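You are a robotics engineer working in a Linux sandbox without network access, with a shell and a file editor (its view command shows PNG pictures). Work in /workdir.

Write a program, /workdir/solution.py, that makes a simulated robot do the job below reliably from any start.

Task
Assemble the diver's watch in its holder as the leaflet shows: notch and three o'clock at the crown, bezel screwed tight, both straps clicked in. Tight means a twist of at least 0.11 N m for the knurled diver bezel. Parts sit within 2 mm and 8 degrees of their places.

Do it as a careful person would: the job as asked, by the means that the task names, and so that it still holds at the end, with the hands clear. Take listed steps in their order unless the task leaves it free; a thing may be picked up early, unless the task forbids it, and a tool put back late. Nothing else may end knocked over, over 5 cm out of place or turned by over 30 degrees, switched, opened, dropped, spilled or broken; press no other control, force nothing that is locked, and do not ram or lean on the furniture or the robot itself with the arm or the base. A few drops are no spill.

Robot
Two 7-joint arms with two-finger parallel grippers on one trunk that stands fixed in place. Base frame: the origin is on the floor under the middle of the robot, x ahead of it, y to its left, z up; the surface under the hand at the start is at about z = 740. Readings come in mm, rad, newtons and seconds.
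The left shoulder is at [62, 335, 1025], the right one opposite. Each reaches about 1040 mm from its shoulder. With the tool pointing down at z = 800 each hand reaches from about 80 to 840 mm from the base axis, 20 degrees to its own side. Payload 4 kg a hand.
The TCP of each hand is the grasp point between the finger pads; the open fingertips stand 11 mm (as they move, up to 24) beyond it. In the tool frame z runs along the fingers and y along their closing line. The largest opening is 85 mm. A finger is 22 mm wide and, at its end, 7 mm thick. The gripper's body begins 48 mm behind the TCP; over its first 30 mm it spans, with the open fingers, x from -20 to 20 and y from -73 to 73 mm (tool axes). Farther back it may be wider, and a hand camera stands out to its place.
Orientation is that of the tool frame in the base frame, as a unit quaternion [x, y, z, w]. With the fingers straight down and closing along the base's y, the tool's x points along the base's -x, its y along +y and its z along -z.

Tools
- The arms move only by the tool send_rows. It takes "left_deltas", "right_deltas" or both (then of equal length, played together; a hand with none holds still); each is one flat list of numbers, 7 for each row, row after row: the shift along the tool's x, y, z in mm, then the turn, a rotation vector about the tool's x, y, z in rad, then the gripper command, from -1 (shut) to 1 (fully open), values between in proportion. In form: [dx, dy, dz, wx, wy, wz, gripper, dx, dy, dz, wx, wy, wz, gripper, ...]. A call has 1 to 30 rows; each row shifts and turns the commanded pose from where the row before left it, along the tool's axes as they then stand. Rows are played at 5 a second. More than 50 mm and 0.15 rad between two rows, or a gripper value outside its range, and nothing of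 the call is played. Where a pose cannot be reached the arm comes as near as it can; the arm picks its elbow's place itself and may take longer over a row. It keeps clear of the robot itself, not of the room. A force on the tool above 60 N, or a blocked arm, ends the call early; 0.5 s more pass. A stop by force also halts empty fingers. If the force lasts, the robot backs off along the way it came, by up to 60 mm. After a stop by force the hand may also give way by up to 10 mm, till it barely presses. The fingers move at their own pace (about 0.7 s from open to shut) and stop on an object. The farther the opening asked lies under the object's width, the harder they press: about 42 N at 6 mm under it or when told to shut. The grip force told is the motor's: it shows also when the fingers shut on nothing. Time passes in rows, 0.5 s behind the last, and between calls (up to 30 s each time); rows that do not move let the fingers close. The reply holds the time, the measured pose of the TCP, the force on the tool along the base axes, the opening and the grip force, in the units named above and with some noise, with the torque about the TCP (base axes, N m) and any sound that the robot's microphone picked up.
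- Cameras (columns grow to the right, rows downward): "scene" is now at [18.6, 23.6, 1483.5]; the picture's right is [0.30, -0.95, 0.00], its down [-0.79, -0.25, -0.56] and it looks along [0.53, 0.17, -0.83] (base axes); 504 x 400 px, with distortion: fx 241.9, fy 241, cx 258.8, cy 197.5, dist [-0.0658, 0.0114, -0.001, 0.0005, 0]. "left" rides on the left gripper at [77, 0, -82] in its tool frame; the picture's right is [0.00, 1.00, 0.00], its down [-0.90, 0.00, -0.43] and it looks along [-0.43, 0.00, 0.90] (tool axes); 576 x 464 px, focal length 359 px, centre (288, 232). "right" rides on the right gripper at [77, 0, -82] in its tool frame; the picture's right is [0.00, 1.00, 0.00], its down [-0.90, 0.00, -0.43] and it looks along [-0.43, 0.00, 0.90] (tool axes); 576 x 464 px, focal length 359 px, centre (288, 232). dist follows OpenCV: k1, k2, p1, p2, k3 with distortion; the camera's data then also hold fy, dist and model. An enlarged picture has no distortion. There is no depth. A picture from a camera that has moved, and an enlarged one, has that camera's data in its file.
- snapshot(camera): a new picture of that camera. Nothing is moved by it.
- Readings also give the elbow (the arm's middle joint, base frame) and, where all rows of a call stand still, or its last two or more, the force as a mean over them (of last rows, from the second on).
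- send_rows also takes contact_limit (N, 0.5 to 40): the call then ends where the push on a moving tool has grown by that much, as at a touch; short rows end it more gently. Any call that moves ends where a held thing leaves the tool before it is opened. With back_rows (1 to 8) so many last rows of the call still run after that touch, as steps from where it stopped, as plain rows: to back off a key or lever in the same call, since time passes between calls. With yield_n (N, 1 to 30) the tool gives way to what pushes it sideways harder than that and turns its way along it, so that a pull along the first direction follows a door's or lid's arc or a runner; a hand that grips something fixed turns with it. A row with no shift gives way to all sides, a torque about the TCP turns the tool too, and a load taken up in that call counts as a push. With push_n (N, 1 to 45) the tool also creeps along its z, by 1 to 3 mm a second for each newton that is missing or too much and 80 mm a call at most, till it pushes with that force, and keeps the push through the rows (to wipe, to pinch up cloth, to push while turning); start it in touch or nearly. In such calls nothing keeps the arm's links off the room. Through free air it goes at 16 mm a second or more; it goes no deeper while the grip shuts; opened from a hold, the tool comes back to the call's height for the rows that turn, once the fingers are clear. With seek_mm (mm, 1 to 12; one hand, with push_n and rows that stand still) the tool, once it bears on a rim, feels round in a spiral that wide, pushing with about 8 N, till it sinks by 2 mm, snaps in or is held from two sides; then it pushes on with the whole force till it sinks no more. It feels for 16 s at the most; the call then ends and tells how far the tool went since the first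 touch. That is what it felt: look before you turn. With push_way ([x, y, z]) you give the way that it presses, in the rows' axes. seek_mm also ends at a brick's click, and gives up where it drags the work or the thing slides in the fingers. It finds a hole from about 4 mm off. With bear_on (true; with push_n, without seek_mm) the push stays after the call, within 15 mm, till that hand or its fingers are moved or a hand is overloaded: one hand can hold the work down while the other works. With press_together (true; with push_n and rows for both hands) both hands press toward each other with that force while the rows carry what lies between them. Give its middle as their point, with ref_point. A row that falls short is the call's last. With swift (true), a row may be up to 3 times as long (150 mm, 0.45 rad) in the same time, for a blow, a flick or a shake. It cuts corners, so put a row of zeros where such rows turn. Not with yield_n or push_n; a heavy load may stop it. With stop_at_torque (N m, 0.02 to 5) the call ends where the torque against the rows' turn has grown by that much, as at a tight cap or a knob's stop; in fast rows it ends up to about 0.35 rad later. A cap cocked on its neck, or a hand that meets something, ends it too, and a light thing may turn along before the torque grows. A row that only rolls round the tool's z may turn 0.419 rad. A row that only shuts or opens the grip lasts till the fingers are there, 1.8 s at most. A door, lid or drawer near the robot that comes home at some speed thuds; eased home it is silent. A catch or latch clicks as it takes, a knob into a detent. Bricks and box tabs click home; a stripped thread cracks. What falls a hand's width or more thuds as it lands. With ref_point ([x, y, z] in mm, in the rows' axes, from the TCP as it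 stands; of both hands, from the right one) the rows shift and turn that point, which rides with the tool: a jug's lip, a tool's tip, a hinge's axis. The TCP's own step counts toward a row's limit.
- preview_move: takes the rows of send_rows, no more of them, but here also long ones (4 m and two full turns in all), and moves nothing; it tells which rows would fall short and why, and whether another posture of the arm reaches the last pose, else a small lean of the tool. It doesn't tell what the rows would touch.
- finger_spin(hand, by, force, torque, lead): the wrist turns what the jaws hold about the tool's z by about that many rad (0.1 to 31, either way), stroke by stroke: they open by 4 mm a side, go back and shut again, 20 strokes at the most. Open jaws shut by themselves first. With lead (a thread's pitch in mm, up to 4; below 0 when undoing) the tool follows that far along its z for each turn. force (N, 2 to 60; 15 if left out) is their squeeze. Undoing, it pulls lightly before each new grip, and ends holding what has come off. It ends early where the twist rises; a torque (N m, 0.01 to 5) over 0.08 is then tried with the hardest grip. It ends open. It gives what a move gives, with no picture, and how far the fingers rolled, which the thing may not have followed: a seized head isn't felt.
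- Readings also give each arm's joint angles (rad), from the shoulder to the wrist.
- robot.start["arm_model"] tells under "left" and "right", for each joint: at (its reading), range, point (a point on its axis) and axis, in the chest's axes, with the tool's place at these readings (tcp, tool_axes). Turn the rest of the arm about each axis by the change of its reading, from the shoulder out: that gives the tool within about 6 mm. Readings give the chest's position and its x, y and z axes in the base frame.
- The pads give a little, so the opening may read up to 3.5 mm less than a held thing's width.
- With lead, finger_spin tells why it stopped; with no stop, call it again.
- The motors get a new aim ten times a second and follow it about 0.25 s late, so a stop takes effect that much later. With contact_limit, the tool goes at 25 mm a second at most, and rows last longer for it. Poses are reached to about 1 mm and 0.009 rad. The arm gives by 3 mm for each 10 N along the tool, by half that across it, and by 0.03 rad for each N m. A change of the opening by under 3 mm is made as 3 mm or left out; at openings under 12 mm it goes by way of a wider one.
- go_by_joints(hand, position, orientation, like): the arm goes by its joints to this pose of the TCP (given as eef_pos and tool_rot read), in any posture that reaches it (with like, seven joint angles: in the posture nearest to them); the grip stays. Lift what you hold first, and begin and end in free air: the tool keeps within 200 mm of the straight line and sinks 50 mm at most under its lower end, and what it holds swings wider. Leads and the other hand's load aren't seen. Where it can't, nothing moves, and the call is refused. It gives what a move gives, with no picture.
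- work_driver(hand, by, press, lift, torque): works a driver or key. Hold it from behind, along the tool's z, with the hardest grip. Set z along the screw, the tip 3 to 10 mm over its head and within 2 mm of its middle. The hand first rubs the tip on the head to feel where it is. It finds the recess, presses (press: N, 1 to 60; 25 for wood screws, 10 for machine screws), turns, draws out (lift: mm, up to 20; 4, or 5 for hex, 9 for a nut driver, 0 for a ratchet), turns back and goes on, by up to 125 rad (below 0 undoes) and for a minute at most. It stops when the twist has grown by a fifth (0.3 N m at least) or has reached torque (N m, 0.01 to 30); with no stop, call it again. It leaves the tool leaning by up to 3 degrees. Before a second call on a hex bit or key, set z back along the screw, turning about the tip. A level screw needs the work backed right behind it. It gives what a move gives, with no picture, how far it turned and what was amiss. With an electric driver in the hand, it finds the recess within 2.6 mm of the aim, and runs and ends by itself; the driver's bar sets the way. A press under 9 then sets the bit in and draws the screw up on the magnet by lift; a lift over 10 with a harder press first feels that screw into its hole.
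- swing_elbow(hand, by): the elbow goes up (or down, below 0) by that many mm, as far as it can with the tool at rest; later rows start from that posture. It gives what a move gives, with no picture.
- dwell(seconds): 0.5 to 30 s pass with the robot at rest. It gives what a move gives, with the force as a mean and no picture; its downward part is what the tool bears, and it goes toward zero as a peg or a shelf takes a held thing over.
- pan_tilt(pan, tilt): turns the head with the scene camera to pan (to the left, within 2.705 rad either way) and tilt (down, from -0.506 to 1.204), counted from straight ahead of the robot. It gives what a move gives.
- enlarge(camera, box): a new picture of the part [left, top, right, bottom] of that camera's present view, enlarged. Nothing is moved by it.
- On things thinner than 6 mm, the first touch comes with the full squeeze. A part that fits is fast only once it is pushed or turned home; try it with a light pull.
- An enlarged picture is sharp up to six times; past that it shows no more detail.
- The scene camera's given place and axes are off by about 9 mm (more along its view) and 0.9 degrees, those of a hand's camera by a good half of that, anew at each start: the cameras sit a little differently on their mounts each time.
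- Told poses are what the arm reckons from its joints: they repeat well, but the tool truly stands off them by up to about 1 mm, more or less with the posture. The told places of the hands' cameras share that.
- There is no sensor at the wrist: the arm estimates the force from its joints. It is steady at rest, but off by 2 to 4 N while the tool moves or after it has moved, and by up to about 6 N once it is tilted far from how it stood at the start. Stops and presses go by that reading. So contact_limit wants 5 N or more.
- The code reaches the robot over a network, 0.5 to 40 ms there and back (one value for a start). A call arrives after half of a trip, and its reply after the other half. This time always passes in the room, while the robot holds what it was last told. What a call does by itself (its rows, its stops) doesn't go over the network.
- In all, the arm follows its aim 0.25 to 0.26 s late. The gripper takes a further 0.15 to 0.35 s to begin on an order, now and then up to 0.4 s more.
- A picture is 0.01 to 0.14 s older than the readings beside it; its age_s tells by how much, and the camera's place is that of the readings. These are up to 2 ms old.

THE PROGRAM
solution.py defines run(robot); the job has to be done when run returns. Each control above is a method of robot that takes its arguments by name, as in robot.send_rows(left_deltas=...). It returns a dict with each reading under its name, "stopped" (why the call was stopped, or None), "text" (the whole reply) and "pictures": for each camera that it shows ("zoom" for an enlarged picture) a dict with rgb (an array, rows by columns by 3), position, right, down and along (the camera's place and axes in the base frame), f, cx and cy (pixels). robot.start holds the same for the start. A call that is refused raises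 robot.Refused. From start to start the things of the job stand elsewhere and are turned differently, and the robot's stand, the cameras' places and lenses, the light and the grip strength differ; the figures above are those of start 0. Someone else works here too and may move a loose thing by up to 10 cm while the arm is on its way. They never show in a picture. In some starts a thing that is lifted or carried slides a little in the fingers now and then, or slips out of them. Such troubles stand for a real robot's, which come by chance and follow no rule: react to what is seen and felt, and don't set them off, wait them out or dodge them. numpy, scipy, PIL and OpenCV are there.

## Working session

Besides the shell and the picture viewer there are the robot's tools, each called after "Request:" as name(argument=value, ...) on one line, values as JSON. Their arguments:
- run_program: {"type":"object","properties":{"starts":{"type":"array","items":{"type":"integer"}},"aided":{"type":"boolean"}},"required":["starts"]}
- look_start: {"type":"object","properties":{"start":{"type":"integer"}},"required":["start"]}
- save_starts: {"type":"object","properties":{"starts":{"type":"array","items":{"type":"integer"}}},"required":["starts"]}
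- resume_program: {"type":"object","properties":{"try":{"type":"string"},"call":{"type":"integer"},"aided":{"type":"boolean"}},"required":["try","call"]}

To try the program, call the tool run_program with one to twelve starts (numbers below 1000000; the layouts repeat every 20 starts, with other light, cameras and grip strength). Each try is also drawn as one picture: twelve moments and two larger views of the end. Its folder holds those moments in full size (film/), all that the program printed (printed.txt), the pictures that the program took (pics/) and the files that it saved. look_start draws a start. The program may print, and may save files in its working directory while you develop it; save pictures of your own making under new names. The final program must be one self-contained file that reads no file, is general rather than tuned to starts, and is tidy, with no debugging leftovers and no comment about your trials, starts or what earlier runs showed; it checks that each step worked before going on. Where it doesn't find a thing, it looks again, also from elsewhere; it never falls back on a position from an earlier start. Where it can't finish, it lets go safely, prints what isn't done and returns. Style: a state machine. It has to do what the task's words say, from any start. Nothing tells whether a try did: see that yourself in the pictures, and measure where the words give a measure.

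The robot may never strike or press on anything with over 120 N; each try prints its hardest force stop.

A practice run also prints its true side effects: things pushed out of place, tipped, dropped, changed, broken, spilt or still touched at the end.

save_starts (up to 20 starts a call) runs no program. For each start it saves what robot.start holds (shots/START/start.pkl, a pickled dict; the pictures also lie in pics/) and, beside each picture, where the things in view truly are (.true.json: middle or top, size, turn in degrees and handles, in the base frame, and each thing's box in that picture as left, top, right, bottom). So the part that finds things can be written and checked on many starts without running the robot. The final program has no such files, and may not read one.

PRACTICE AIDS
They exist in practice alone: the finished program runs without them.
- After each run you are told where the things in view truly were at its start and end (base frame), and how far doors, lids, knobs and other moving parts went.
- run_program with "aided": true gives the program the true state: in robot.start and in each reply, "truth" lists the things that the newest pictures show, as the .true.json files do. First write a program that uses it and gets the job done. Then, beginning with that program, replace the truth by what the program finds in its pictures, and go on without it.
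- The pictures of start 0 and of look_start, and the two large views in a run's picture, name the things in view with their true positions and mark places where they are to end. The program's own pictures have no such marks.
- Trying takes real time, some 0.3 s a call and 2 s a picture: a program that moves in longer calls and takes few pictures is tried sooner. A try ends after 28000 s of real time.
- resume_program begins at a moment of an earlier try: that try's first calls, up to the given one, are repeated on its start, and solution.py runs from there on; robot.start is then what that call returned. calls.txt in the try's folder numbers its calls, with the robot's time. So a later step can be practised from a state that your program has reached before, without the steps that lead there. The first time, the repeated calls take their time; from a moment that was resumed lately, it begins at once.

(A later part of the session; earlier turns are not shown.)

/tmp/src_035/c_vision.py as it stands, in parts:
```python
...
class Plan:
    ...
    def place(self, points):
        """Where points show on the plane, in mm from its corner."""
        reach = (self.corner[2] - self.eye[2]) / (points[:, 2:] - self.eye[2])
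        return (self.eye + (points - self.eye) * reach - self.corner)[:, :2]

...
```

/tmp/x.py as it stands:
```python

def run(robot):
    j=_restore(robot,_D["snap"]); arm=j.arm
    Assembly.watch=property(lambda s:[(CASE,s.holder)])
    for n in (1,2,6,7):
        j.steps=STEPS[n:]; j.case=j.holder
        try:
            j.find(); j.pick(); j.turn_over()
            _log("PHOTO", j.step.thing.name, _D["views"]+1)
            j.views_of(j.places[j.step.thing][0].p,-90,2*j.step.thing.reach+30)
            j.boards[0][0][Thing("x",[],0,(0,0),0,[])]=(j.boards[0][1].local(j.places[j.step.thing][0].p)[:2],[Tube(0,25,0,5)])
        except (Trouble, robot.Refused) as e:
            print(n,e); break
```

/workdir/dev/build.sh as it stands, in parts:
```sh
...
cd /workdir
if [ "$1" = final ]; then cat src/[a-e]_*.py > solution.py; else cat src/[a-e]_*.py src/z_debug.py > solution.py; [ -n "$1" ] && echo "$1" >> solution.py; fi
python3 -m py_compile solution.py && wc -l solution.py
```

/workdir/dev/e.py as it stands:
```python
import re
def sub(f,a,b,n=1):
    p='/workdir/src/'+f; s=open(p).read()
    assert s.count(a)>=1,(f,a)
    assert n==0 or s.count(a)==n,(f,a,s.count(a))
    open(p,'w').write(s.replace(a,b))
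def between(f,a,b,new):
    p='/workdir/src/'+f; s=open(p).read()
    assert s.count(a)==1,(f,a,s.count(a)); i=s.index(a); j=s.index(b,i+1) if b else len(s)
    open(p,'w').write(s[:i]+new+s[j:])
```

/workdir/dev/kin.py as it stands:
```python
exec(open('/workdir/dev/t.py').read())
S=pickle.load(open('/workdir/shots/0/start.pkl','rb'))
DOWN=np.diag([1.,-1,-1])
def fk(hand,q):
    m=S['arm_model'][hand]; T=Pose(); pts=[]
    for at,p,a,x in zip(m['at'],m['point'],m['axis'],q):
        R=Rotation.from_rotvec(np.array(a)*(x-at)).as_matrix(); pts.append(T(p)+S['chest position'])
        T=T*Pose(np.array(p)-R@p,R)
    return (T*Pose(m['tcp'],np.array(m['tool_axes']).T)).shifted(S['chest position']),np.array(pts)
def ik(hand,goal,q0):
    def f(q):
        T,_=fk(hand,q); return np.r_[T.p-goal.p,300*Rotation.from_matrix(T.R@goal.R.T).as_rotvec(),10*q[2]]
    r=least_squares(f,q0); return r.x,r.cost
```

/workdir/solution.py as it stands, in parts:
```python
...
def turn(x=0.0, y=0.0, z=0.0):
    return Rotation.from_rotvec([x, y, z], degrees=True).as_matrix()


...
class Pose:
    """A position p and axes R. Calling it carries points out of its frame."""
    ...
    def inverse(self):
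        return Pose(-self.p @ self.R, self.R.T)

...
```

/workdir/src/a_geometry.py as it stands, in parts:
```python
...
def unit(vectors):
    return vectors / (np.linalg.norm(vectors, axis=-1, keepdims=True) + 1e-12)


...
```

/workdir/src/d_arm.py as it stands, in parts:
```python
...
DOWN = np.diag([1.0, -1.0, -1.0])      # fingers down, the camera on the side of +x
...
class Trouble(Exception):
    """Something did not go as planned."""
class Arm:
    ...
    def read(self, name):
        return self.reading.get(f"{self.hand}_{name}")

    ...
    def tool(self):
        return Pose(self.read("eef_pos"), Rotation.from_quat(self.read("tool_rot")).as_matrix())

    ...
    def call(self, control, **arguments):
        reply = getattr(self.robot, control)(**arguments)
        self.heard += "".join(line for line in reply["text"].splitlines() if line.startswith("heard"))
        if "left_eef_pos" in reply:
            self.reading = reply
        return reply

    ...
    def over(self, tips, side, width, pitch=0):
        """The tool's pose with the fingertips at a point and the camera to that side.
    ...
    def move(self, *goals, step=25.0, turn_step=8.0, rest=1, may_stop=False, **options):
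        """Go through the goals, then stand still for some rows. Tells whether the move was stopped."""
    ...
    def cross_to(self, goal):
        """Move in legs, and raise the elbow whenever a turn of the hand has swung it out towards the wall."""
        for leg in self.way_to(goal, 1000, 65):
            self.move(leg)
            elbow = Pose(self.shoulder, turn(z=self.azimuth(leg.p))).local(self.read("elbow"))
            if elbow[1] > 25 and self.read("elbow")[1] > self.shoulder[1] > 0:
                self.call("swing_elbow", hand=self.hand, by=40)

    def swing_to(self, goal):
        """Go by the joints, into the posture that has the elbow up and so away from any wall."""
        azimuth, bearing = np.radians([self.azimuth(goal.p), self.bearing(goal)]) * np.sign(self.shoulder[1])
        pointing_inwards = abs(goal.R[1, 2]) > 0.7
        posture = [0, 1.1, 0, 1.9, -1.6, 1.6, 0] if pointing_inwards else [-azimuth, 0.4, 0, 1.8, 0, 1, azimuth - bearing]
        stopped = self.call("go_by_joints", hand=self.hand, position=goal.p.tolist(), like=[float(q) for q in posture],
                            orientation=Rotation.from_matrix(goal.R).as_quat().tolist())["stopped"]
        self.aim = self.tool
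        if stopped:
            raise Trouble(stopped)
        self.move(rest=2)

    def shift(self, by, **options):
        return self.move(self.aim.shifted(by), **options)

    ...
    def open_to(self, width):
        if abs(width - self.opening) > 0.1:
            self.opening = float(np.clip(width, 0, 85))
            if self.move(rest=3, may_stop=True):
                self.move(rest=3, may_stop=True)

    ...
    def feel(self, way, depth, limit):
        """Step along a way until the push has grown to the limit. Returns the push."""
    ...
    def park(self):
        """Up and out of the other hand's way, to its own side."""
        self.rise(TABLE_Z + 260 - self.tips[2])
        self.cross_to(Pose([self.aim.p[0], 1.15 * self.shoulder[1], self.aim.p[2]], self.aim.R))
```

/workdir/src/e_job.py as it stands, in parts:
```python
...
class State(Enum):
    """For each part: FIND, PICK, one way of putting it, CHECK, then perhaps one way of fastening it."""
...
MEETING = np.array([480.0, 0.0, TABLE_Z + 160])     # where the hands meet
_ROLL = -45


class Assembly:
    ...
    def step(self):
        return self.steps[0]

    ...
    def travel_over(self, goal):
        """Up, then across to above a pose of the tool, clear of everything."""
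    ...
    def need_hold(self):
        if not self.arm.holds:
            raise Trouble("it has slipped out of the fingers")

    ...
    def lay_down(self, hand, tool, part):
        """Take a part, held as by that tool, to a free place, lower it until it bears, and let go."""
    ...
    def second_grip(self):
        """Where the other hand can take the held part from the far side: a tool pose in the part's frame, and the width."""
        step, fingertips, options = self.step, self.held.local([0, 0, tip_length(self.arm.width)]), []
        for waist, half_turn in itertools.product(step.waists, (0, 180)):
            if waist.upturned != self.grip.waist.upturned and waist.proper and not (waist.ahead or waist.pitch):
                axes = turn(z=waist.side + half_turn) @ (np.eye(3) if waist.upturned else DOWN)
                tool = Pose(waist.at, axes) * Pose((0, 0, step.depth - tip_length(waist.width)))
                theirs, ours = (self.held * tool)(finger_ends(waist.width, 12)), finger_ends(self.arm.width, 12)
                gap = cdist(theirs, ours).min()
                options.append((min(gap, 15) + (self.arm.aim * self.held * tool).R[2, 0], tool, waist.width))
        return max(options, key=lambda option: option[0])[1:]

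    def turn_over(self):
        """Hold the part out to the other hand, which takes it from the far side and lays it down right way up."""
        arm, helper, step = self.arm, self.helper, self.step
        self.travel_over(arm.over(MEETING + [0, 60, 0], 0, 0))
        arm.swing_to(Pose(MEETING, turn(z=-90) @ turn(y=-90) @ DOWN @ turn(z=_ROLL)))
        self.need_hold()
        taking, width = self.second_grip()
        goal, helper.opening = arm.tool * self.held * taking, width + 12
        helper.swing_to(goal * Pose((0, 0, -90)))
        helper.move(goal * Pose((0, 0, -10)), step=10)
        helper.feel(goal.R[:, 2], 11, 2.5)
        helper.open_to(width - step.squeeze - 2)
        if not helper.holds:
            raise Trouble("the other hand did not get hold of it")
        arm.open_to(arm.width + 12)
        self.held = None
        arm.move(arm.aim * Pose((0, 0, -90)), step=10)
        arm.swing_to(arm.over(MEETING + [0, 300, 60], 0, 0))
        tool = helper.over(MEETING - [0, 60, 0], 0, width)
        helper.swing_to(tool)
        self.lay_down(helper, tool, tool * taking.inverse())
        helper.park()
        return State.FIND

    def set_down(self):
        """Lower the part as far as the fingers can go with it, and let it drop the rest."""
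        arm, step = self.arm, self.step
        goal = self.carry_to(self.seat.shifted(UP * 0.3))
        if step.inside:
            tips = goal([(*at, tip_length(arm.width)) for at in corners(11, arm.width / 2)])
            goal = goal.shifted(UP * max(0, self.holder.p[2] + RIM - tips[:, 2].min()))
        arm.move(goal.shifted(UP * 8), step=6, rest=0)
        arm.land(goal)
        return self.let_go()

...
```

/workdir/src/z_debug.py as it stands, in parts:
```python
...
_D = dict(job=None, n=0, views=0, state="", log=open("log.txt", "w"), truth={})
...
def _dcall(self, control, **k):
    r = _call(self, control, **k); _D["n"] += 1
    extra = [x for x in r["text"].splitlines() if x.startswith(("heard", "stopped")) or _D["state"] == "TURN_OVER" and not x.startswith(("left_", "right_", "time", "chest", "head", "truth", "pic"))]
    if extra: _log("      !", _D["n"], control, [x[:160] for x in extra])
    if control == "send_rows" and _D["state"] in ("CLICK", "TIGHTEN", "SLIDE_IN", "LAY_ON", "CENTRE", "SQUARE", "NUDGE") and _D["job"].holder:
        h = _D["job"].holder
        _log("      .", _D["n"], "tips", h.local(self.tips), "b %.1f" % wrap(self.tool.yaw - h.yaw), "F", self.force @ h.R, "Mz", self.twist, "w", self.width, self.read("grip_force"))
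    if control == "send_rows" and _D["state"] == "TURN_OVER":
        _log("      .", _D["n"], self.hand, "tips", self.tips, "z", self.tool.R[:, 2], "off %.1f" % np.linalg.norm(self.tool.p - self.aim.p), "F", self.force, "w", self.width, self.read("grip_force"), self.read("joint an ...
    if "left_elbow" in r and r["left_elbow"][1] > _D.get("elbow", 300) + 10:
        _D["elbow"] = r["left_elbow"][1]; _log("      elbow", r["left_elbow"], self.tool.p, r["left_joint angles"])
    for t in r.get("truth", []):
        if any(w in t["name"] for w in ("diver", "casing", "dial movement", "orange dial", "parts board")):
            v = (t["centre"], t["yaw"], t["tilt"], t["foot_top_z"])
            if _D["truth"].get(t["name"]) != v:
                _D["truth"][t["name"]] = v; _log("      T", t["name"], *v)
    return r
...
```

View /workdir/runs/049_start0/film.png

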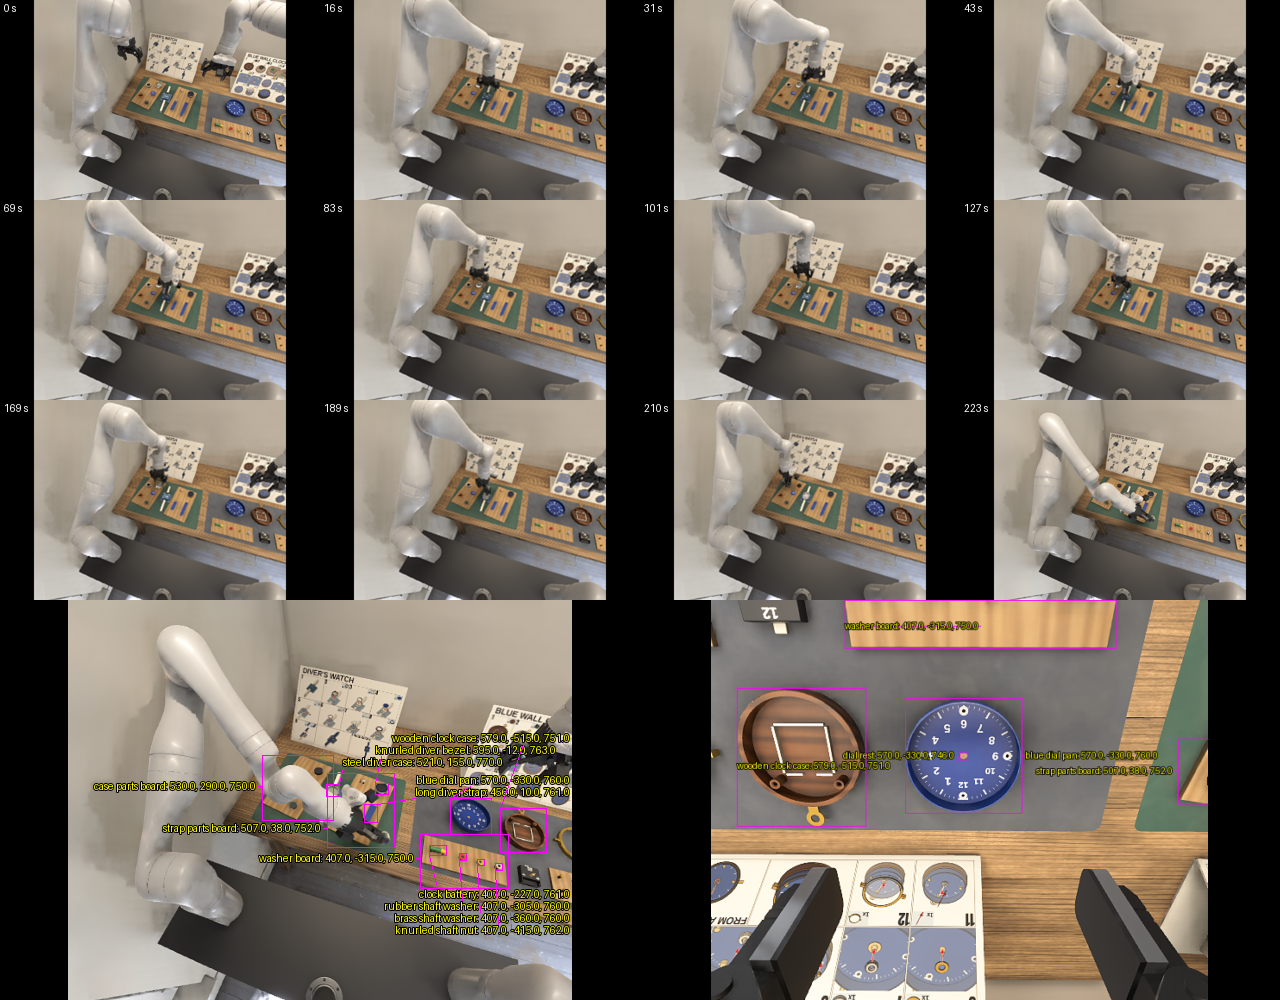

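```bash
cd /workdir; cat > /tmp/ed.py <<'E'
exec(open('/workdir/dev/e.py').read())
f='d_arm.py'
between(f,"        pointing_inwards = ",'        stopped = self.call("go_by','''        posture = [-azimuth, 0.4, 0, 1.8, 0, 1, azimuth - bearing]
        if abs(goal.R[1, 2]) > 0.7:           # the fingers point at the other arm
            posture = [0, 1.1, 0, 1.9, -1.6, 1.6, math.atan2(goal.R[0, 0], -goal.R[2, 0])]
''')
f='z_debug.py'
sub(f,'''if control == "send_rows" and _D["state"] == "TURN_OVER":''','''if control != "enlarge" and _D["state"] == "TURN_OVER":''')
sub(f,'''"head", "truth", "pic"''','''"head", "truth", "pic", "left joints", "right joints"''')
E
python3 /tmp/ed.py
dev/build.sh "$(python3 dev/res.py 038_start0 FIND 1)"; cat /tmp/x.py >> solution.py
```

```text
1811 solution.pycall 104
```

Request:
resume_program(try="038_start0", call=104, aided=true)

```text
start 0: the program ran to its end; ended at 324 s after 66 calls; force stops 0; side effects: pw movement is still touched; picture: runs/050_start0/film.png
truly, at the start (base frame, mm): steel diver case middle [610.0, 238.0, 765.0], turned -101.0 degrees; notched casing ring middle [586.0, 318.0, 761.0], turned -101.0 degrees; blue dial movement middle [518.0, 255.0, 763.0], turned -101.0 degrees; stemmed diver crown middle [607.0, 64.0, 763.0], turned -99.0 degrees; orange dial ring middle [478.0, 338.0, 760.0], turned -101.0 degrees; knurled diver bezel middle [595.0, -12.0, 763.0], turned -99.0 degrees; short diver strap middle [470.0, 81.0, 762.0], turned -99.0 degrees; long diver strap middle [456.0, 10.0, 761.0], turned -99.0 degrees; case parts board middle [530.0, 290.0, 750.0], turned -101.0 degrees; strap parts board middle [507.0, 38.0, 752.0], turned -99.0 degrees; clock battery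 middle [407.0, -227.0, 761.0], turned -90.0 degrees; blue dial pan middle [570.0, -330.0, 760.0], turned -90.0 degrees; rubber shaft washer middle [407.0, -305.0, 760.0], turned -90.0 degrees; dial rest middle [570.0, -330.0, 746.0], turned -90.0 degrees; leaflet middle [833.0, 199.0, 873.0], turned -95.0 degrees; washer board middle [407.0, -315.0, 750.0], turned -90.0 degrees
truly, at the end (base frame, mm): steel diver case middle [521.0, 155.0, 770.0], turned -91.0 degrees; notched casing ring middle [550.0, 47.0, 751.0], turned -90.0 degrees; blue dial movement middle [480.0, 60.0, 902.0], turned 0.0 degrees; stemmed diver crown middle [607.0, 64.0, 763.0], turned -99.0 degrees; thick diver crystal middle [430.0, 272.0, 761.0], turned -101.0 degrees; knurled diver bezel middle [595.0, -12.0, 763.0], turned -99.0 degrees; short diver strap middle [470.0, 81.0, 762.0], turned -99.0 degrees; long diver strap middle [456.0, 10.0, 761.0], turned -99.0 degrees; strap parts board middle [507.0, 38.0, 752.0], turned -99.0 degrees; blue dial pan middle [570.0, -330.0, 760.0], turned -90.0 degrees; dial rest middle [570.0, -330.0, 746.0], turned -90.0 degrees; case parts board middle [530.0, 290.0, 750.0], turned -101.0 degrees; knurled shaft nut middle [407.0, -415.0, 762.0], turned -90.0 degrees; brass shaft washer middle [407.0, -360.0, 760.0], turned -90.0 degrees; wooden clock case middle [579.0, -515.0, 751.0], turned -90.0 degrees; rubber shaft washer middle [407.0, -305.0, 760.0], turned -90.0 degrees
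2 it found no way there; nothing moved
```

```bash
cd /workdir; grep -v " T \(steel\|blue\|stem\|orange\|thick\|knurled\|short\|long\|case\|strap\)" runs/050*/log.txt | cut -c1-260 | sed 's/  */ /g' | awk '/^TURN_OVER/{f=1} f' | head -40
```

```text
TURN_OVER casing ring call 116 t 208 cpu 1 w 37.7/20.0 
 . 117 left tips [586.49 318.04 786.23] z [-0. -0. -1.] off 0.9 F [ 0. -0.1 -0.8] w 37.7 20.1 [-0.042, 0.773, -0.103, 1.529, 0.093, 0.845, 1.662]
 T notched casing ring [586.0, 318.0, 787.0] -101.0 0 [784.0, 789.0]
 . 118 left tips [533.16 188.82 843.13] z [-0. 0. -1.] off 0.6 F [1.3 0.3 0.1] w 37.7 20.8 [0.384, 0.621, 0.152, 1.609, -0.112, 0.92, 0.689]
 T notched casing ring [533.0, 189.0, 844.0] -51.0 0 [841.0, 846.0]
 . 119 left tips [479.9 59.96 901.13] z [ 0. -0. -1.] off 0.2 F [ 1.1 -0.2 0. ] w 37.7 20.1 [0.815, 0.571, 0.396, 1.52, -0.239, 1.096, -0.367]
 T notched casing ring [480.0, 60.0, 902.0] 0.0 0 [899.0, 904.0]
 . 120 left tips [480.32 -21.87 899.93] z [-0. -1. -0.] off 64.0 F [ 1.8 0. -0.2] w 37.7 20.2 [-0.009, 1.114, -0.075, 1.888, -1.583, 1.497, 2.213]
 T notched casing ring [480.0, -21.0, 900.0] 0.0 90 [873.0, 926.0]
 . 121 left tips [480.22 -22.07 900.03] z [-0. -1. -0.] off 0.2 F [ 1.79 -0.04 -0.19] w 37.7 20.0 [-0.009, 1.114, -0.075, 1.888, -1.583, 1.497, 2.213]
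 . 122 right tips [ 479.35 -122.88 899.34] z [0. 1. 0.] off 243.5 F [ 0.3 0.6 -0.4] w 85.3 0.0 [-0.202, 1.121, 0.091, 1.85, -1.349, 1.693, -2.508]
 . 123 right tips [ 479.4 -112.76 899.78] z [0. 1. 0.] off 0.4 F [ 0.59 0.23 -0.72] w 50.4 0.0 [-0.202, 1.121, 0.091, 1.85, -1.349, 1.693, -2.508]
 . 124 right tips [480.94 -32.36 900.31] z [0. 1. 0.01] off 0.9 F [ 2.1 -2. -1.6] w 50.4 0.0 [-0.065, 1.115, 0.019, 1.888, -1.503, 1.604, -2.487]
 . 125 right tips [480.94 -32.56 900.51] z [0. 1. 0.01] off 0.9 F [ 2.24 -2.14 -1.62] w 50.4 0.0 [-0.066, 1.115, 0.019, 1.888, -1.503, 1.604, -2.487]
 . 126 right tips [481.24 -30.26 900.51] z [0. 1. 0.01] off 1.2 F [ 2.24 -2.18 -1.46] w 50.4 0.2 [-0.061, 1.115, 0.017, 1.888, -1.506, 1.602, -2.489]
 . 127 right tips [480.44 -27.56 900.51] z [0. 1. 0.01] off 0.7 F [ 2.2 -1.33 -0.78] w 50.4 0.0 [-0.058, 1.115, 0.014, 1.89, -1.511, 1.599, -2.485]
 . 128 right tips [480.84 -25.46 900.41] z [0. 1. 0.01] off 0.8 F [ 2.03 -1.65 -0.49] w 50.4 0.1 [-0.054, 1.115, 0.012, 1.89, -1.517, 1.595, -2.487]
 . 129 right tips [481.24 -23.36 900.31] z [0. 1. 0.01] off 1.1 F [ 1.89 -1.12 -0.11] w 50.4 0.2 [-0.051, 1.115, 0.01, 1.888, -1.52, 1.593, -2.487]
 . 130 right tips [480.44 -21.16 900.51] z [0. 1. 0.01] off 0.5 F [ 2.41 -0.54 0.17] w 50.4 0.0 [-0.047, 1.115, 0.007, 1.892, -1.525, 1.59, -2.485]
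 . 131 right tips [480.59 -19.13 900.44] z [-0. 1. 0.01] off 0.6 F [ 1.25 -0.58 0.14] w 37.7 24.5 [-0.047, 1.115, 0.007, 1.89, -1.524, 1.59, -2.489]
 T notched casing ring [481.0, -21.0, 900.0] 0.0 90 [874.0, 927.0]
 . 132 left tips [479.88 -20.23 900.36] z [-0. -1. -0.] off 0.7 F [ 4.32 -0.09 0.96] w 49.9 0.0 [-0.009, 1.114, -0.077, 1.892, -1.585, 1.497, 2.217]
 . 133 left tips [480.12 69.27 900.55] z [ 0. -1. -0.] off 1.0 F [2.9 0.4 0.7] w 49.9 0.1 [-0.168, 1.11, -0.002, 1.876, -1.405, 1.593, 2.201]
 . 134 left tips [480.2 300.2 962.57] z [ 0. 0. -1.] off 225.4 F [-0.1 -0.3 -0.1] w 49.9 0.1 [0.086, 0.326, 0.024, 1.672, -0.009, 1.143, -0.059]
 . 135 left tips [480.2 300.1 962.57] z [ 0. 0. -1.] off 0.1 F [-0.04 -0.33 -0.07] w 49.9 0.1 [0.086, 0.326, 0.024, 1.672, -0.009, 1.143, -0.058]
 . 136 right tips [480.2 -59.96 899.63] z [ 0. 0. -1.] off 28.8 F [-1.1 -0.6 -0.7] w 37.7 23.7 [0.707, 0.56, 0.222, 1.517, -0.134, 1.079, -0.457]
 T notched casing ring [480.0, -60.0, 902.0] -90.0 180 [899.0, 904.0]
 . 137 right tips [480.1 -59.96 899.43] z [ 0. 0. -1.] off 0.2 F [-0.92 -0.6 -0.73] w 37.7 24.3 [0.707, 0.56, 0.222, 1.517, -0.134, 1.079, -0.457]
 T notched casing ring [480.0, -60.0, 901.0] -90.0 180 [899.0, 904.0]
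 . 138 right tips [550.21 47.7 803.03] z [-0. -0. -1.] off 0.9 F [-1.8 0.6 -0.4] w 37.7 23.9 [0.742, 0.935, 0.195, 1.105, -0.176, 1.121, -0.543]
 T notched casing ring [550.0, 47.0, 805.0] -90.0 180 [802.0, 808.0]
 . 139 right tips [550.51 47.7 758.13] z [-0. -0. -1.] off 0.7 F [ 0.5 -0.7 0.1] w 37.7 24.2 [0.738, 0.993, 0.187, 1.136, -0.183, 1.031, -0.536]
 T notched casing ring [550.0, 47.0, 760.0] -90.0 180 [758.0, 763.0]
 . 140 right tips [550.51 47.65 758.03] z [-0. -0. -1.] off 0.7 F [ 0.56 -0.54 0.15] w 37.7 24.1 [0.738, 0.993, 0.187, 1.134, -0.183, 1.031, -0.536]
 T notched casing ring [551.0, 48.0, 760.0] -90.0 180 [758.0, 763.0]
 . 141 right tips [550.31 47.45 755.73] z [-0. -0. -1.] off 0.9 F [ 0.76 -0.45 0.12] w 37.7 23.9 [0.738, 0.997, 0.185, 1.138, -0.183, 1.026, -0.536]
 T notched casing ring [550.0, 47.0, 758.0] -90.0 180 [755.0, 760.0]
 . 142 right tips [550.41 47.45 753.53] z [-0. -0. -1.] off 0.9 F [ 0.67 -0.2 0.58] w 37.7 24.3 [0.738, 1.0, 0.185, 1.138, -0.183, 1.023, -0.536]
 T notched casing ring [550.0, 47.0, 756.0] -90.0 180 [753.0, 758.0]
 . 143 right tips [550.61 47.65 751.83] z [-0. -0. -1.] off 1.0 F [0.31 0.01 0.95] w 37.7 23.8 [0.738, 1.004, 0.185, 1.138, -0.183, 1.019, -0.536]
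```

```bash
cd /workdir; cat > /tmp/ed.py <<'E'
exec(open('/workdir/dev/e.py').read())
f='e_job.py'
between(f,"    def turn_over(self):",'    def set_down(','''    def hand_over(self):
        """Hold the part out to the other hand, which takes it from the far side. Returns its pose in that hand."""
        arm, helper = self.arm, self.helper
        arm.swing_to(Pose(MEETING, turn(z=-90) @ turn(y=-90) @ DOWN @ turn(z=-45)))
        self.need_hold()
        taking, width = self.second_grip()
        goal, helper.opening = arm.tool * self.held * taking, width + 12
        helper.swing_to(goal * Pose((0, 0, -90)))
        helper.move(goal * Pose((0, 0, -10)), step=10)
        helper.feel(goal.R[:, 2], 11, 3)
        helper.open_to(width - self.step.squeeze - 2)
        if not helper.holds:
            helper.open_to(width + 12)
            raise Trouble("the other hand did not get hold of it")
        arm.open_to(arm.width + 12)
        self.held = None
        return taking.inverse()

    def turn_over(self):
        """Pass the part to the other hand, which then has it right way up, and have that lay it down."""
        arm, helper = self.arm, self.helper
        self.travel_over(arm.waiting_by(MEETING))
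        try:
            helper.swing_to(helper.waiting_by(MEETING))
            held = self.hand_over()
        finally:
            arm.stand_up(MEETING)
            helper.stand_up(MEETING)
        try:
            self.lay_down(helper, helper.aim, helper.aim * held)
        finally:
            helper.open_to(helper.width + 9)
            helper.park()
        return State.FIND

''')
sub(f,"_ROLL = -45\n","")
f='d_arm.py'
sub(f,'''    def shift(self, by, **options):''','''    def waiting_by(self, point):
        """The pose, fingers down, from which the hand can swing in to point at that place."""
        return self.over([point[0], 0.9 * self.shoulder[1], point[2] + 60], 0, 0)

    def stand_up(self, point):
        """If the fingers point sideways at that place, draw them back and turn them down."""
        if self.tool.tilt > 45:
            self.move(self.tool * Pose((0, 0, -60)), step=10, may_stop=True)
            self.swing_to(self.waiting_by(point))

    def shift(self, by, **options):''')
E
python3 /tmp/ed.py
dev/build.sh "$(python3 dev/res.py 038_start0 FIND 1)"; cat /tmp/x.py >> solution.py
```

```text
1831 solution.pycall 104
```

Request:
resume_program(try="038_start0", call=104, aided=true)

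```text
start 0: the program ran to its end; ended at 265 s after 34 calls; force stops 0; side effects: pw spacer is still touched; picture: runs/051_start0/film.png
truly, at the start (base frame, mm): steel diver case middle [610.0, 238.0, 765.0], turned -101.0 degrees; notched casing ring middle [586.0, 318.0, 761.0], turned -101.0 degrees; blue dial movement middle [518.0, 255.0, 763.0], turned -101.0 degrees; stemmed diver crown middle [607.0, 64.0, 763.0], turned -99.0 degrees; orange dial ring middle [478.0, 338.0, 760.0], turned -101.0 degrees; knurled diver bezel middle [595.0, -12.0, 763.0], turned -99.0 degrees; short diver strap middle [470.0, 81.0, 762.0], turned -99.0 degrees; long diver strap middle [456.0, 10.0, 761.0], turned -99.0 degrees; case parts board middle [530.0, 290.0, 750.0], turned -101.0 degrees; strap parts board middle [507.0, 38.0, 752.0], turned -99.0 degrees; clock battery middle [407.0, -227.0, 761.0], turned -90.0 degrees; blue dial pan middle [570.0, -330.0, 760.0], turned -90.0 degrees; rubber shaft washer middle [407.0, -305.0, 760.0], turned -90.0 degrees; dial rest middle [570.0, -330.0, 746.0], turned -90.0 degrees; leaflet middle [833.0, 199.0, 873.0], turned -95.0 degrees; washer board middle [407.0, -315.0, 750.0], turned -90.0 degrees
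truly, at the end (base frame, mm): steel diver case middle [521.0, 155.0, 770.0], turned -91.0 degrees; notched casing ring middle [479.0, -82.0, 898.0], turned 0.0 degrees; blue dial movement middle [518.0, 255.0, 763.0], turned -101.0 degrees; stemmed diver crown middle [607.0, 64.0, 763.0], turned -99.0 degrees; orange dial ring middle [478.0, 338.0, 760.0], turned -101.0 degrees; thick diver crystal middle [430.0, 272.0, 761.0], turned -101.0 degrees; knurled diver bezel middle [595.0, -12.0, 763.0], turned -99.0 degrees; short diver strap middle [470.0, 81.0, 762.0], turned -99.0 degrees; long diver strap middle [456.0, 10.0, 761.0], turned -99.0 degrees; clock battery middle [407.0, -227.0, 761.0], turned -90.0 degrees; strap parts board middle [507.0, 38.0, 752.0], turned -99.0 degrees; case parts board middle [530.0, 290.0, 750.0], turned -101.0 degrees; rubber shaft washer middle [407.0, -305.0, 760.0], turned -90.0 degrees; washer board middle [407.0, -315.0, 750.0], turned -90.0 degrees; blue dial pan middle [570.0, -330.0, 760.0], turned -90.0 degrees; brass shaft washer middle [407.0, -360.0, 760.0], turned -90.0 degrees
1 it found no way there; nothing moved
```

```bash
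cd /workdir; grep "^TURN\|PHOTO\|TROUBLE\|elbow\| ! " runs/051*/log.txt | cut -c1-200 | sed 's/  */ /g'
```

```text
 elbow [332.0, 411.8, 1335.1] [555.5 369.7 807.9] [-0.272, 0.747, -0.302, 1.639, 0.279, 0.801, 1.609]
TURN_OVER casing ring call 115 t 207 cpu 1 w 37.7/20.3 
 TROUBLE Refused('it found no way there; nothing moved')
```

```bash
cd /workdir; grep -v " T " runs/051*/log.txt | cut -c1-230 | sed 's/  */ /g' | tail -22; tail -5 runs/051*/calls.txt
```

```text
 . 117 left tips [532.86 309.42 874.03] z [-0. -0. -1.] off 0.4 F [-0.1 -0.2 -0.6] w 37.7 20.0 [0.129, 0.538, 0.138, 1.646, -0.091, 0.965, 0.925]
 . 118 left tips [479.77 301.46 961.83] z [-0.01 -0. -1. ] off 0.5 F [ 0.1 0.1 -1.1] w 37.7 19.7 [0.321, 0.333, 0.351, 1.677, -0.126, 1.159, 0.066]
 . 119 right tips [ 480.08 -301.28 973.68] z [-0. 0. -1.] off 75.4 F [ 0. -0.2 0.1] w 85.3 0.0 [0.094, 0.326, 0.038, 1.67, -0.016, 1.147, -0.045]
 . 120 right tips [ 480.08 -301.38 973.48] z [-0. 0. -1.] off 0.2 F [ 0.09 -0.19 -0.08] w 85.3 0.0 [0.093, 0.326, 0.038, 1.67, -0.016, 1.147, -0.045]
 . 121 left tips [479.8 -22.27 899.43] z [-0. -1. -0.] off 312.8 F [ 2.6 -1.3 0.6] w 37.7 19.9 [-0.021, 1.115, -0.094, 1.892, -1.58, 1.48, 2.224]
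 . 122 left tips [479.77 -22.37 899.62] z [-0. -1. -0.] off 0.2 F [ 2.59 -1.44 0.53] w 37.7 20.2 [-0.021, 1.115, -0.094, 1.892, -1.58, 1.48, 2.222]
 . 123 right tips [ 479.21 -122.38 899.43] z [0. 1. 0.] off 188.6 F [-0.6 0.4 -1. ] w 85.3 0.1 [-0.202, 1.121, 0.089, 1.85, -1.347, 1.691, -2.501]
 . 124 right tips [ 479.22 -112.16 899.45] z [0. 1. 0.] off 0.0 F [-0.64 0.35 -0.8 ] w 50.4 0.0 [-0.202, 1.121, 0.089, 1.85, -1.347, 1.691, -2.501]
 . 125 right tips [480.14 -33.56 898.79] z [0.01 1. 0.01] off 1.2 F [ 0.4 -1.5 -0.5] w 50.4 0.0 [-0.07, 1.121, 0.019, 1.892, -1.503, 1.606, -2.487]
 . 126 right tips [480.14 -33.76 898.89] z [0.01 1. 0.01] off 1.3 F [ 0.23 -1.49 -0.38] w 50.4 0.1 [-0.07, 1.121, 0.019, 1.892, -1.503, 1.606, -2.487]
 . 127 right tips [479.54 -31.16 898.99] z [0.01 1. 0.01] off 0.9 F [ 1.18 -1.66 -0.8 ] w 50.4 0.1 [-0.066, 1.121, 0.016, 1.895, -1.508, 1.602, -2.484]
 . 128 right tips [479.84 -28.96 898.99] z [0.01 1. 0.01] off 1.0 F [ 1.74 -2.35 -1.02] w 50.4 0.0 [-0.063, 1.121, 0.014, 1.894, -1.511, 1.599, -2.485]
 . 129 right tips [479.79 -26.36 899.05] z [0. 1. 0.01] off 0.7 F [ 1.16 -1.5 -0.98] w 50.4 0.3 [-0.058, 1.121, 0.01, 1.895, -1.517, 1.595, -2.485]
 . 130 right tips [480.24 -24.26 898.89] z [0.01 1. 0.01] off 1.1 F [ 1.07 -1.54 -1.39] w 50.4 0.2 [-0.054, 1.121, 0.009, 1.894, -1.52, 1.593, -2.485]
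 . 131 right tips [479.64 -22.26 898.89] z [0.01 1. 0.01] off 1.2 F [ 0.73 -1.75 -0.9 ] w 50.4 0.0 [-0.051, 1.121, 0.007, 1.897, -1.525, 1.59, -2.484]
 . 132 right tips [479.7 -20.34 898.86] z [0. 1. 0.01] off 1.2 F [ 0.43 -1.95 -0.79] w 37.7 28.2 [-0.051, 1.121, 0.007, 1.895, -1.524, 1.59, -2.485]
 . 133 left tips [479.9 -20.43 899.63] z [-0. -1. -0.] off 0.2 F [ 3.64 -0.94 0.33] w 49.9 0.0 [-0.021, 1.115, -0.096, 1.892, -1.58, 1.48, 2.224]
 . 134 left tips [479.9 39.47 899.93] z [-0. -1. -0.] off 0.1 F [ 2.7 -0.5 0.2] w 49.9 0.0 [-0.127, 1.11, -0.044, 1.888, -1.457, 1.543, 2.213]
 . 135 left tips [479.88 301.4 962.77] z [ 0. 0. -1.] off 255.2 F [-0.8 -0.1 -0.2] w 49.9 0.0 [0.068, 0.325, 0.003, 1.676, -0.002, 1.138, -0.063]
 . 136 left tips [479.58 301.4 962.77] z [ 0. -0. -1.] off 0.3 F [-0.82 -0.15 0.02] w 49.9 0.0 [0.068, 0.325, 0.003, 1.676, 0.0, 1.14, -0.063]
 . 137 right tips [479.03 -81.14 897.75] z [0.01 1. 0.01] off 1.1 F [ 2.5 2.2 -0.7] w 37.7 27.5 [-0.157, 1.124, 0.059, 1.873, -1.403, 1.656, -2.494]
 TROUBLE Refused('it found no way there; nothing moved')
133 252.3 s send_rows
134 254.5 s send_rows
135 261.7 s go_by_joints
136 262.6 s send_rows
137 264.7 s send_rows
```

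```bash
cd /workdir; cat > /tmp/a.py <<'E'
exec(open('/workdir/dev/kin.py').read())
for M in ((480,-80,900),(480,0,900),(480,-120,900),(480,-80,950),(520,-80,930)):
 for q7 in (-2.49,-0.92):
  for W in ((480,-300,985),(480,-300,900),(480,-150,900),(480,-220,880)):
    hand='right'
    goal=Pose(M,turn(z=90)@turn(y=-90)@DOWN@turn(z=-45 if q7<-2 else -135))
    qa,c=ik(hand,goal,[0,1.1,0,1.9,-1.57,1.57,q7]); qb,c2=ik(hand,Pose(W,DOWN),[0,.4,0,1.8,0,1,0])
    P=[fk(hand,qa+(qb-qa)*s)[0] for s in np.linspace(0,1,21)]; p=np.array([x.p for x in P]); cam=np.array([x([77,0,-82]) for x in P])
    d=unit(p[-1]-p[0]); dev=np.linalg.norm((p-p[0])-np.outer((p-p[0])@d,d),axis=1).max()
    if M[2]==900 and M[1]==-80 or W[2]==880: print(M,'q7 %.2f'%qa[6],W,'sink %.0f dev %.0f minz %.0f camz %.0f'%(min(p[0,2],p[-1,2])-p[:,2].min(),dev,p[:,2].min(),cam[:,2].min()))
E
python3 /tmp/a.py
```

```text
(480, -80, 900) q7 -2.50 (480, -300, 985) sink 0 dev 93 minz 900 camz 909
(480, -80, 900) q7 -2.50 (480, -300, 900) sink 50 dev 114 minz 850 camz 869
(480, -80, 900) q7 -2.50 (480, -150, 900) sink 54 dev 132 minz 846 camz 870
(480, -80, 900) q7 -2.50 (480, -220, 880) sink 45 dev 130 minz 835 camz 860
(480, -80, 900) q7 -0.93 (480, -300, 985) sink 0 dev 93 minz 900 camz 846
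(480, -80, 900) q7 -0.93 (480, -300, 900) sink 50 dev 114 minz 850 camz 840
(480, -80, 900) q7 -0.93 (480, -150, 900) sink 54 dev 132 minz 846 camz 838
(480, -80, 900) q7 -0.93 (480, -220, 880) sink 45 dev 130 minz 835 camz 833
(480, 0, 900) q7 -2.49 (480, -220, 880) sink 42 dev 135 minz 838 camz 861
(480, 0, 900) q7 -0.92 (480, -220, 880) sink 42 dev 135 minz 838 camz 837
(480, -120, 900) q7 -2.52 (480, -220, 880) sink 46 dev 126 minz 834 camz 860
(480, -120, 900) q7 -0.95 (480, -220, 880) sink 46 dev 126 minz 834 camz 832
(480, -80, 950) q7 -2.59 (480, -220, 880) sink 33 dev 134 minz 847 camz 878
(480, -80, 950) q7 -1.01 (480, -220, 880) sink 33 dev 134 minz 847 camz 860
(520, -80, 930) q7 -2.66 (480, -220, 880) sink 36 dev 126 minz 844 camz 874
(520, -80, 930) q7 -1.09 (480, -220, 880) sink 36 dev 126 minz 844 camz 851
```

```bash
cd /workdir; cat > /tmp/ed.py <<'E'
exec(open('/workdir/dev/e.py').read())
f='e_job.py'
sub(f,"arm.swing_to(Pose(MEETING,","arm.cross_to(Pose(MEETING,")
sub(f,"helper.swing_to(goal * Pose((0, 0, -90)))","helper.cross_to(goal * Pose((0, 0, -90)))")
sub(f,"(self.arm.aim * self.held * tool).R[2, 0]","(self.arm.aim * self.held * tool).R[0, 0]")
sub(f,"helper.swing_to(helper.waiting_by(MEETING))","helper.cross_to(helper.waiting_by(MEETING))")
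f='d_arm.py'
sub(f,"self.swing_to(self.waiting_by(point))","self.cross_to(self.waiting_by(point))")
f='z_debug.py'
sub(f,'''self.read("joint angles"))''','''self.read("joint angles"), self.read("elbow"))''')
E
python3 /tmp/ed.py
dev/build.sh "$(python3 dev/res.py 038_start0 FIND 1)"; cat /tmp/x.py >> solution.py
```

```text
1831 solution.pycall 104
```

Request:
resume_program(try="038_start0", call=104, aided=true)

```text
start 0: the program ran to its end; ended at 451 s after 151 calls; force stops 0; side effects: pw bezel is still touched; picture: runs/052_start0/film.png
truly, at the start (base frame, mm): steel diver case middle [610.0, 238.0, 765.0], turned -101.0 degrees; notched casing ring middle [586.0, 318.0, 761.0], turned -101.0 degrees; blue dial movement middle [518.0, 255.0, 763.0], turned -101.0 degrees; stemmed diver crown middle [607.0, 64.0, 763.0], turned -99.0 degrees; orange dial ring middle [478.0, 338.0, 760.0], turned -101.0 degrees; knurled diver bezel middle [595.0, -12.0, 763.0], turned -99.0 degrees; short diver strap middle [470.0, 81.0, 762.0], turned -99.0 degrees; long diver strap middle [456.0, 10.0, 761.0], turned -99.0 degrees; case parts board middle [530.0, 290.0, 750.0], turned -101.0 degrees; strap parts board middle [507.0, 38.0, 752.0], turned -99.0 degrees; clock battery middle [407.0, -227.0, 761.0], turned -90.0 degrees; blue dial pan middle [570.0, -330.0, 760.0], turned -90.0 degrees; rubber shaft washer middle [407.0, -305.0, 760.0], turned -90.0 degrees; dial rest middle [570.0, -330.0, 746.0], turned -90.0 degrees; leaflet middle [833.0, 199.0, 873.0], turned -95.0 degrees; washer board middle [407.0, -315.0, 750.0], turned -90.0 degrees
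truly, at the end (base frame, mm): steel diver case middle [521.0, 155.0, 770.0], turned -91.0 degrees; notched casing ring middle [549.0, 47.0, 751.0], turned 90.0 degrees; blue dial movement middle [476.0, 118.0, 753.0], turned -157.0 degrees; stemmed diver crown middle [607.0, 64.0, 763.0], turned -99.0 degrees; thick diver crystal middle [430.0, 272.0, 761.0], turned -101.0 degrees; knurled diver bezel middle [480.0, 301.0, 966.0], turned 0.0 degrees; short diver strap middle [470.0, 81.0, 762.0], turned -99.0 degrees; long diver strap middle [456.0, 10.0, 761.0], turned -99.0 degrees; case parts board middle [530.0, 290.0, 750.0], turned -101.0 degrees; brass shaft washer middle [407.0, -360.0, 760.0], turned -90.0 degrees; knurled shaft nut middle [407.0, -415.0, 762.0], turned -90.0 degrees; rubber shaft washer middle [407.0, -305.0, 760.0], turned -90.0 degrees; blue dial pan middle [570.0, -330.0, 760.0], turned -90.0 degrees; washer board middle [407.0, -315.0, 750.0], turned -90.0 degrees; dial rest middle [570.0, -330.0, 746.0], turned -90.0 degrees; clock battery middle [407.0, -227.0, 761.0], turned -90.0 degrees
6 the other hand did not get hold of it
```

```bash
cd /workdir; grep "^TURN\|PHOTO\|TROUBLE\|elbow\| ! " runs/052*/log.txt | cut -c1-200 | sed 's/  */ /g'; grep " \. " runs/052*/log.txt | head -34 | sed 's/  */ /g; s/ off .* w / w /' | awk 'NR<12||NR>17'
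```

```text
 elbow [332.0, 411.8, 1335.1] [555.7 369.4 808.1] [-0.274, 0.745, -0.305, 1.641, 0.283, 0.798, 1.604]
TURN_OVER casing ring call 117 t 209 cpu 1 w 37.7/20.0 
 ! 125 swing_elbow ['left hand out of reach, approached as far as the arm can: row 1']
 ! 127 swing_elbow ['left hand out of reach, approached as far as the arm can: row 1']
 ! 141 swing_elbow ['left hand out of reach, approached as far as the arm can: row 1']
PHOTO casing ring 3
 ! 160 enlarge ['2.33 times; it has an f, cx and cy of its own']
 ! 162 enlarge ['2.68 times; it has an f, cx and cy of its own']
TURN_OVER movement call 173 t 303 cpu 3 w 38.0/20.4 
 ! 179 swing_elbow ['left hand out of reach, approached as far as the arm can: row 1']
 ! 181 swing_elbow ['left hand out of reach, approached as far as the arm can: row 1']
 ! 199 send_rows ['right hand out of reach, approached as far as the arm can: row 22 (row 22: the arm would meet the other arm; short by 25.0 mm and 0.0 rad)']
 ! 200 send_rows ['right hand out of reach, approached as far as the arm can: row 9 (row 9: the arm would meet the other arm; short by 5.0 mm and 0.0 rad)']
PHOTO movement 7
 ! 220 enlarge ['2.32 times; it has an f, cx and cy of its own']
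 ! 222 enlarge ['2.67 times; it has an f, cx and cy of its own']
TURN_OVER bezel call 232 t 407 cpu 5 w 46.3/20.7 
 TROUBLE Trouble('the other hand did not get hold of it')
 . 118 left tips [586.23 317.37 787.03] z [ 0. -0. -1.] w 37.7 19.7 [-0.044, 0.771, -0.106, 1.531, 0.096, 0.845, 1.667] [351.9, 348.1, 1327.0]
 . 119 left tips [532.94 310.08 874.63] z [-0. -0.01 -1. ] w 37.7 20.3 [0.126, 0.538, 0.136, 1.642, -0.089, 0.969, 0.925] [274.9, 307.9, 1386.3]
 . 120 left tips [480.21 302.01 961.93] z [-0. -0. -1.] w 37.7 20.3 [0.318, 0.333, 0.347, 1.676, -0.124, 1.157, 0.07] [194.0, 291.8, 1422.0]
 . 121 right tips [ 516.33 -323.14 999.08] z [ 0. -0. -1.] w 85.3 0.0 [-0.22, 0.408, -0.347, 1.491, 0.145, 1.267, 1.95] [219.8, -372.0, 1412.0]
 . 122 right tips [ 498.28 -311.91 985.88] z [-0. -0. -1.] w 85.3 0.0 [-0.059, 0.363, -0.138, 1.581, 0.052, 1.206, 0.955] [208.0, -344.0, 1418.9]
 . 123 right tips [ 479.9 -301.32 972.58] z [-0. -0. -1.] w 85.3 0.0 [0.112, 0.326, 0.059, 1.676, -0.019, 1.141, -0.049] [195.0, -320.1, 1422.8]
 . 124 left tips [482.95 135.66 927.29] z [ 0.16 -0.7 -0.69] w 37.7 20.0 [-0.087, 0.436, 0.024, 2.047, -1.115, 0.932, 1.265] [237.1, 351.0, 1405.9]
 . 125 left tips [482.97 135.66 927.19] z [ 0.16 -0.7 -0.69] w 37.7 20.0 [-0.087, 0.436, 0.024, 2.046, -1.114, 0.932, 1.264] [237.1, 351.0, 1405.9]
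 . 126 left tips [479.25 -21.97 901.25] z [ 0. -1. 0.] w 37.7 20.1 [-0.162, 1.148, -0.295, 1.89, -1.501, 1.312, 2.22] [437.0, 397.9, 1199.1]
 . 127 left tips [478.75 -22.27 900.85] z [ 0. -1. 0.] w 37.7 20.6 [-0.086, 1.127, -0.185, 1.894, -1.546, 1.408, 2.225] [437.9, 367.9, 1206.0]
 . 128 right tips [ 476.13 -202.87 926.47] z [-0.16 0.7 -0.7 ] w 50.4 0.2 [-0.248, 0.628, -0.044, 1.67, -0.707, 1.323, 0.23] [298.0, -396.1, 1364.9]
 . 135 right tips [479.03 -23.16 898.72] z [ 0. 1. -0.] w 50.4 0.0 [-0.302, 1.161, -0.349, 1.887, -1.368, 1.272, 0.607] [426.0, -449.9, 1195.0]
 . 136 right tips [478.53 -20.57 899.02] z [ 0. 1. -0.] w 49.9 0.0 [-0.298, 1.161, -0.353, 1.89, -1.374, 1.269, 0.611] [426.1, -448.9, 1194.0]
 . 137 right tips [479.13 -19.33 899.42] z [ 0. 1. -0.] w 37.7 24.2 [-0.3, 1.161, -0.353, 1.888, -1.374, 1.271, 0.609] [426.0, -449.0, 1195.1]
 . 138 left tips [478.9 -20.23 900.72] z [-0. -1. 0.] w 49.9 0.1 [-0.086, 1.127, -0.185, 1.885, -1.538, 1.408, 2.213] [437.9, 367.9, 1206.0]
 . 139 left tips [478.3 40.37 901.32] z [-0. -1. 0.] w 49.9 0.0 [-0.192, 1.119, -0.133, 1.885, -1.415, 1.475, 2.196] [430.0, 406.9, 1209.0]
 . 140 left tips [482.16 166.1 928.79] z [ 0.16 -0.7 -0.69] w 49.9 0.0 [-0.028, 0.445, 0.208, 2.035, -1.11, 1.054, 1.321] [242.0, 341.1, 1404.0]
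 . 141 left tips [482.36 166.1 928.79] z [ 0.16 -0.7 -0.69] w 49.9 0.0 [-0.03, 0.445, 0.208, 2.035, -1.11, 1.054, 1.321] [242.0, 341.1, 1404.0]
 . 142 left tips [480.44 301.98 964.07] z [ 0. 0. -1.] w 49.9 0.0 [0.431, 0.34, 0.496, 1.684, -0.171, 1.159, 0.11] [192.9, 275.9, 1420.1]
 . 143 right tips [479.13 -78.83 898.22] z [ 0. 1. -0.] w 37.7 24.2 [-0.4, 1.152, -0.295, 1.866, -1.253, 1.351, 0.567] [411.2, -483.9, 1197.9]
 . 144 right tips [ 476.25 -185.93 924.12] z [-0.16 0.69 -0.7 ] w 37.7 24.2 [-0.227, 0.623, -0.066, 1.682, -0.712, 1.288, 0.208] [297.0, -389.9, 1367.1]
 . 145 right tips [ 479.7 -301.3 960.03] z [ 0. -0. -1.] w 37.7 24.2 [0.119, 0.326, 0.072, 1.677, -0.026, 1.14, -0.044] [195.0, -319.0, 1423.0]
 . 146 right tips [550.2 47.89 800.83] z [ 0. 0. -1.] w 37.7 24.3 [0.667, 0.932, 0.03, 1.108, -0.03, 1.1, -0.641] [328.9, -124.9, 1275.2]
 . 147 right tips [550.46 47.75 755.93] z [-0. 0. -1.] w 37.7 24.2 [0.667, 0.993, 0.028, 1.138, -0.031, 1.012, -0.639] [340.0, -117.0, 1255.0]
 . 148 right tips [550.56 47.75 756.23] z [-0. 0. -1.] w 37.7 24.2 [0.667, 0.991, 0.028, 1.138, -0.031, 1.012, -0.639] [340.0, -117.0, 1255.0]
 . 149 right tips [550.36 47.75 753.43] z [-0. 0. -1.] w 37.7 24.1 [0.667, 0.995, 0.028, 1.14, -0.031, 1.007, -0.639] [340.9, -116.0, 1253.9]
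 . 150 right tips [550.36 47.55 751.73] z [-0. 0. -1.] w 37.7 23.9 [0.667, 0.998, 0.028, 1.14, -0.031, 1.004, -0.639] [340.9, -115.8, 1253.0]
 . 151 right tips [550.26 47.65 749.33] z [-0. 0. -1.] w 37.7 24.3 [0.667, 1.002, 0.028, 1.141, -0.031, 0.998, -0.639] [342.0, -115.0, 1251.9]
```

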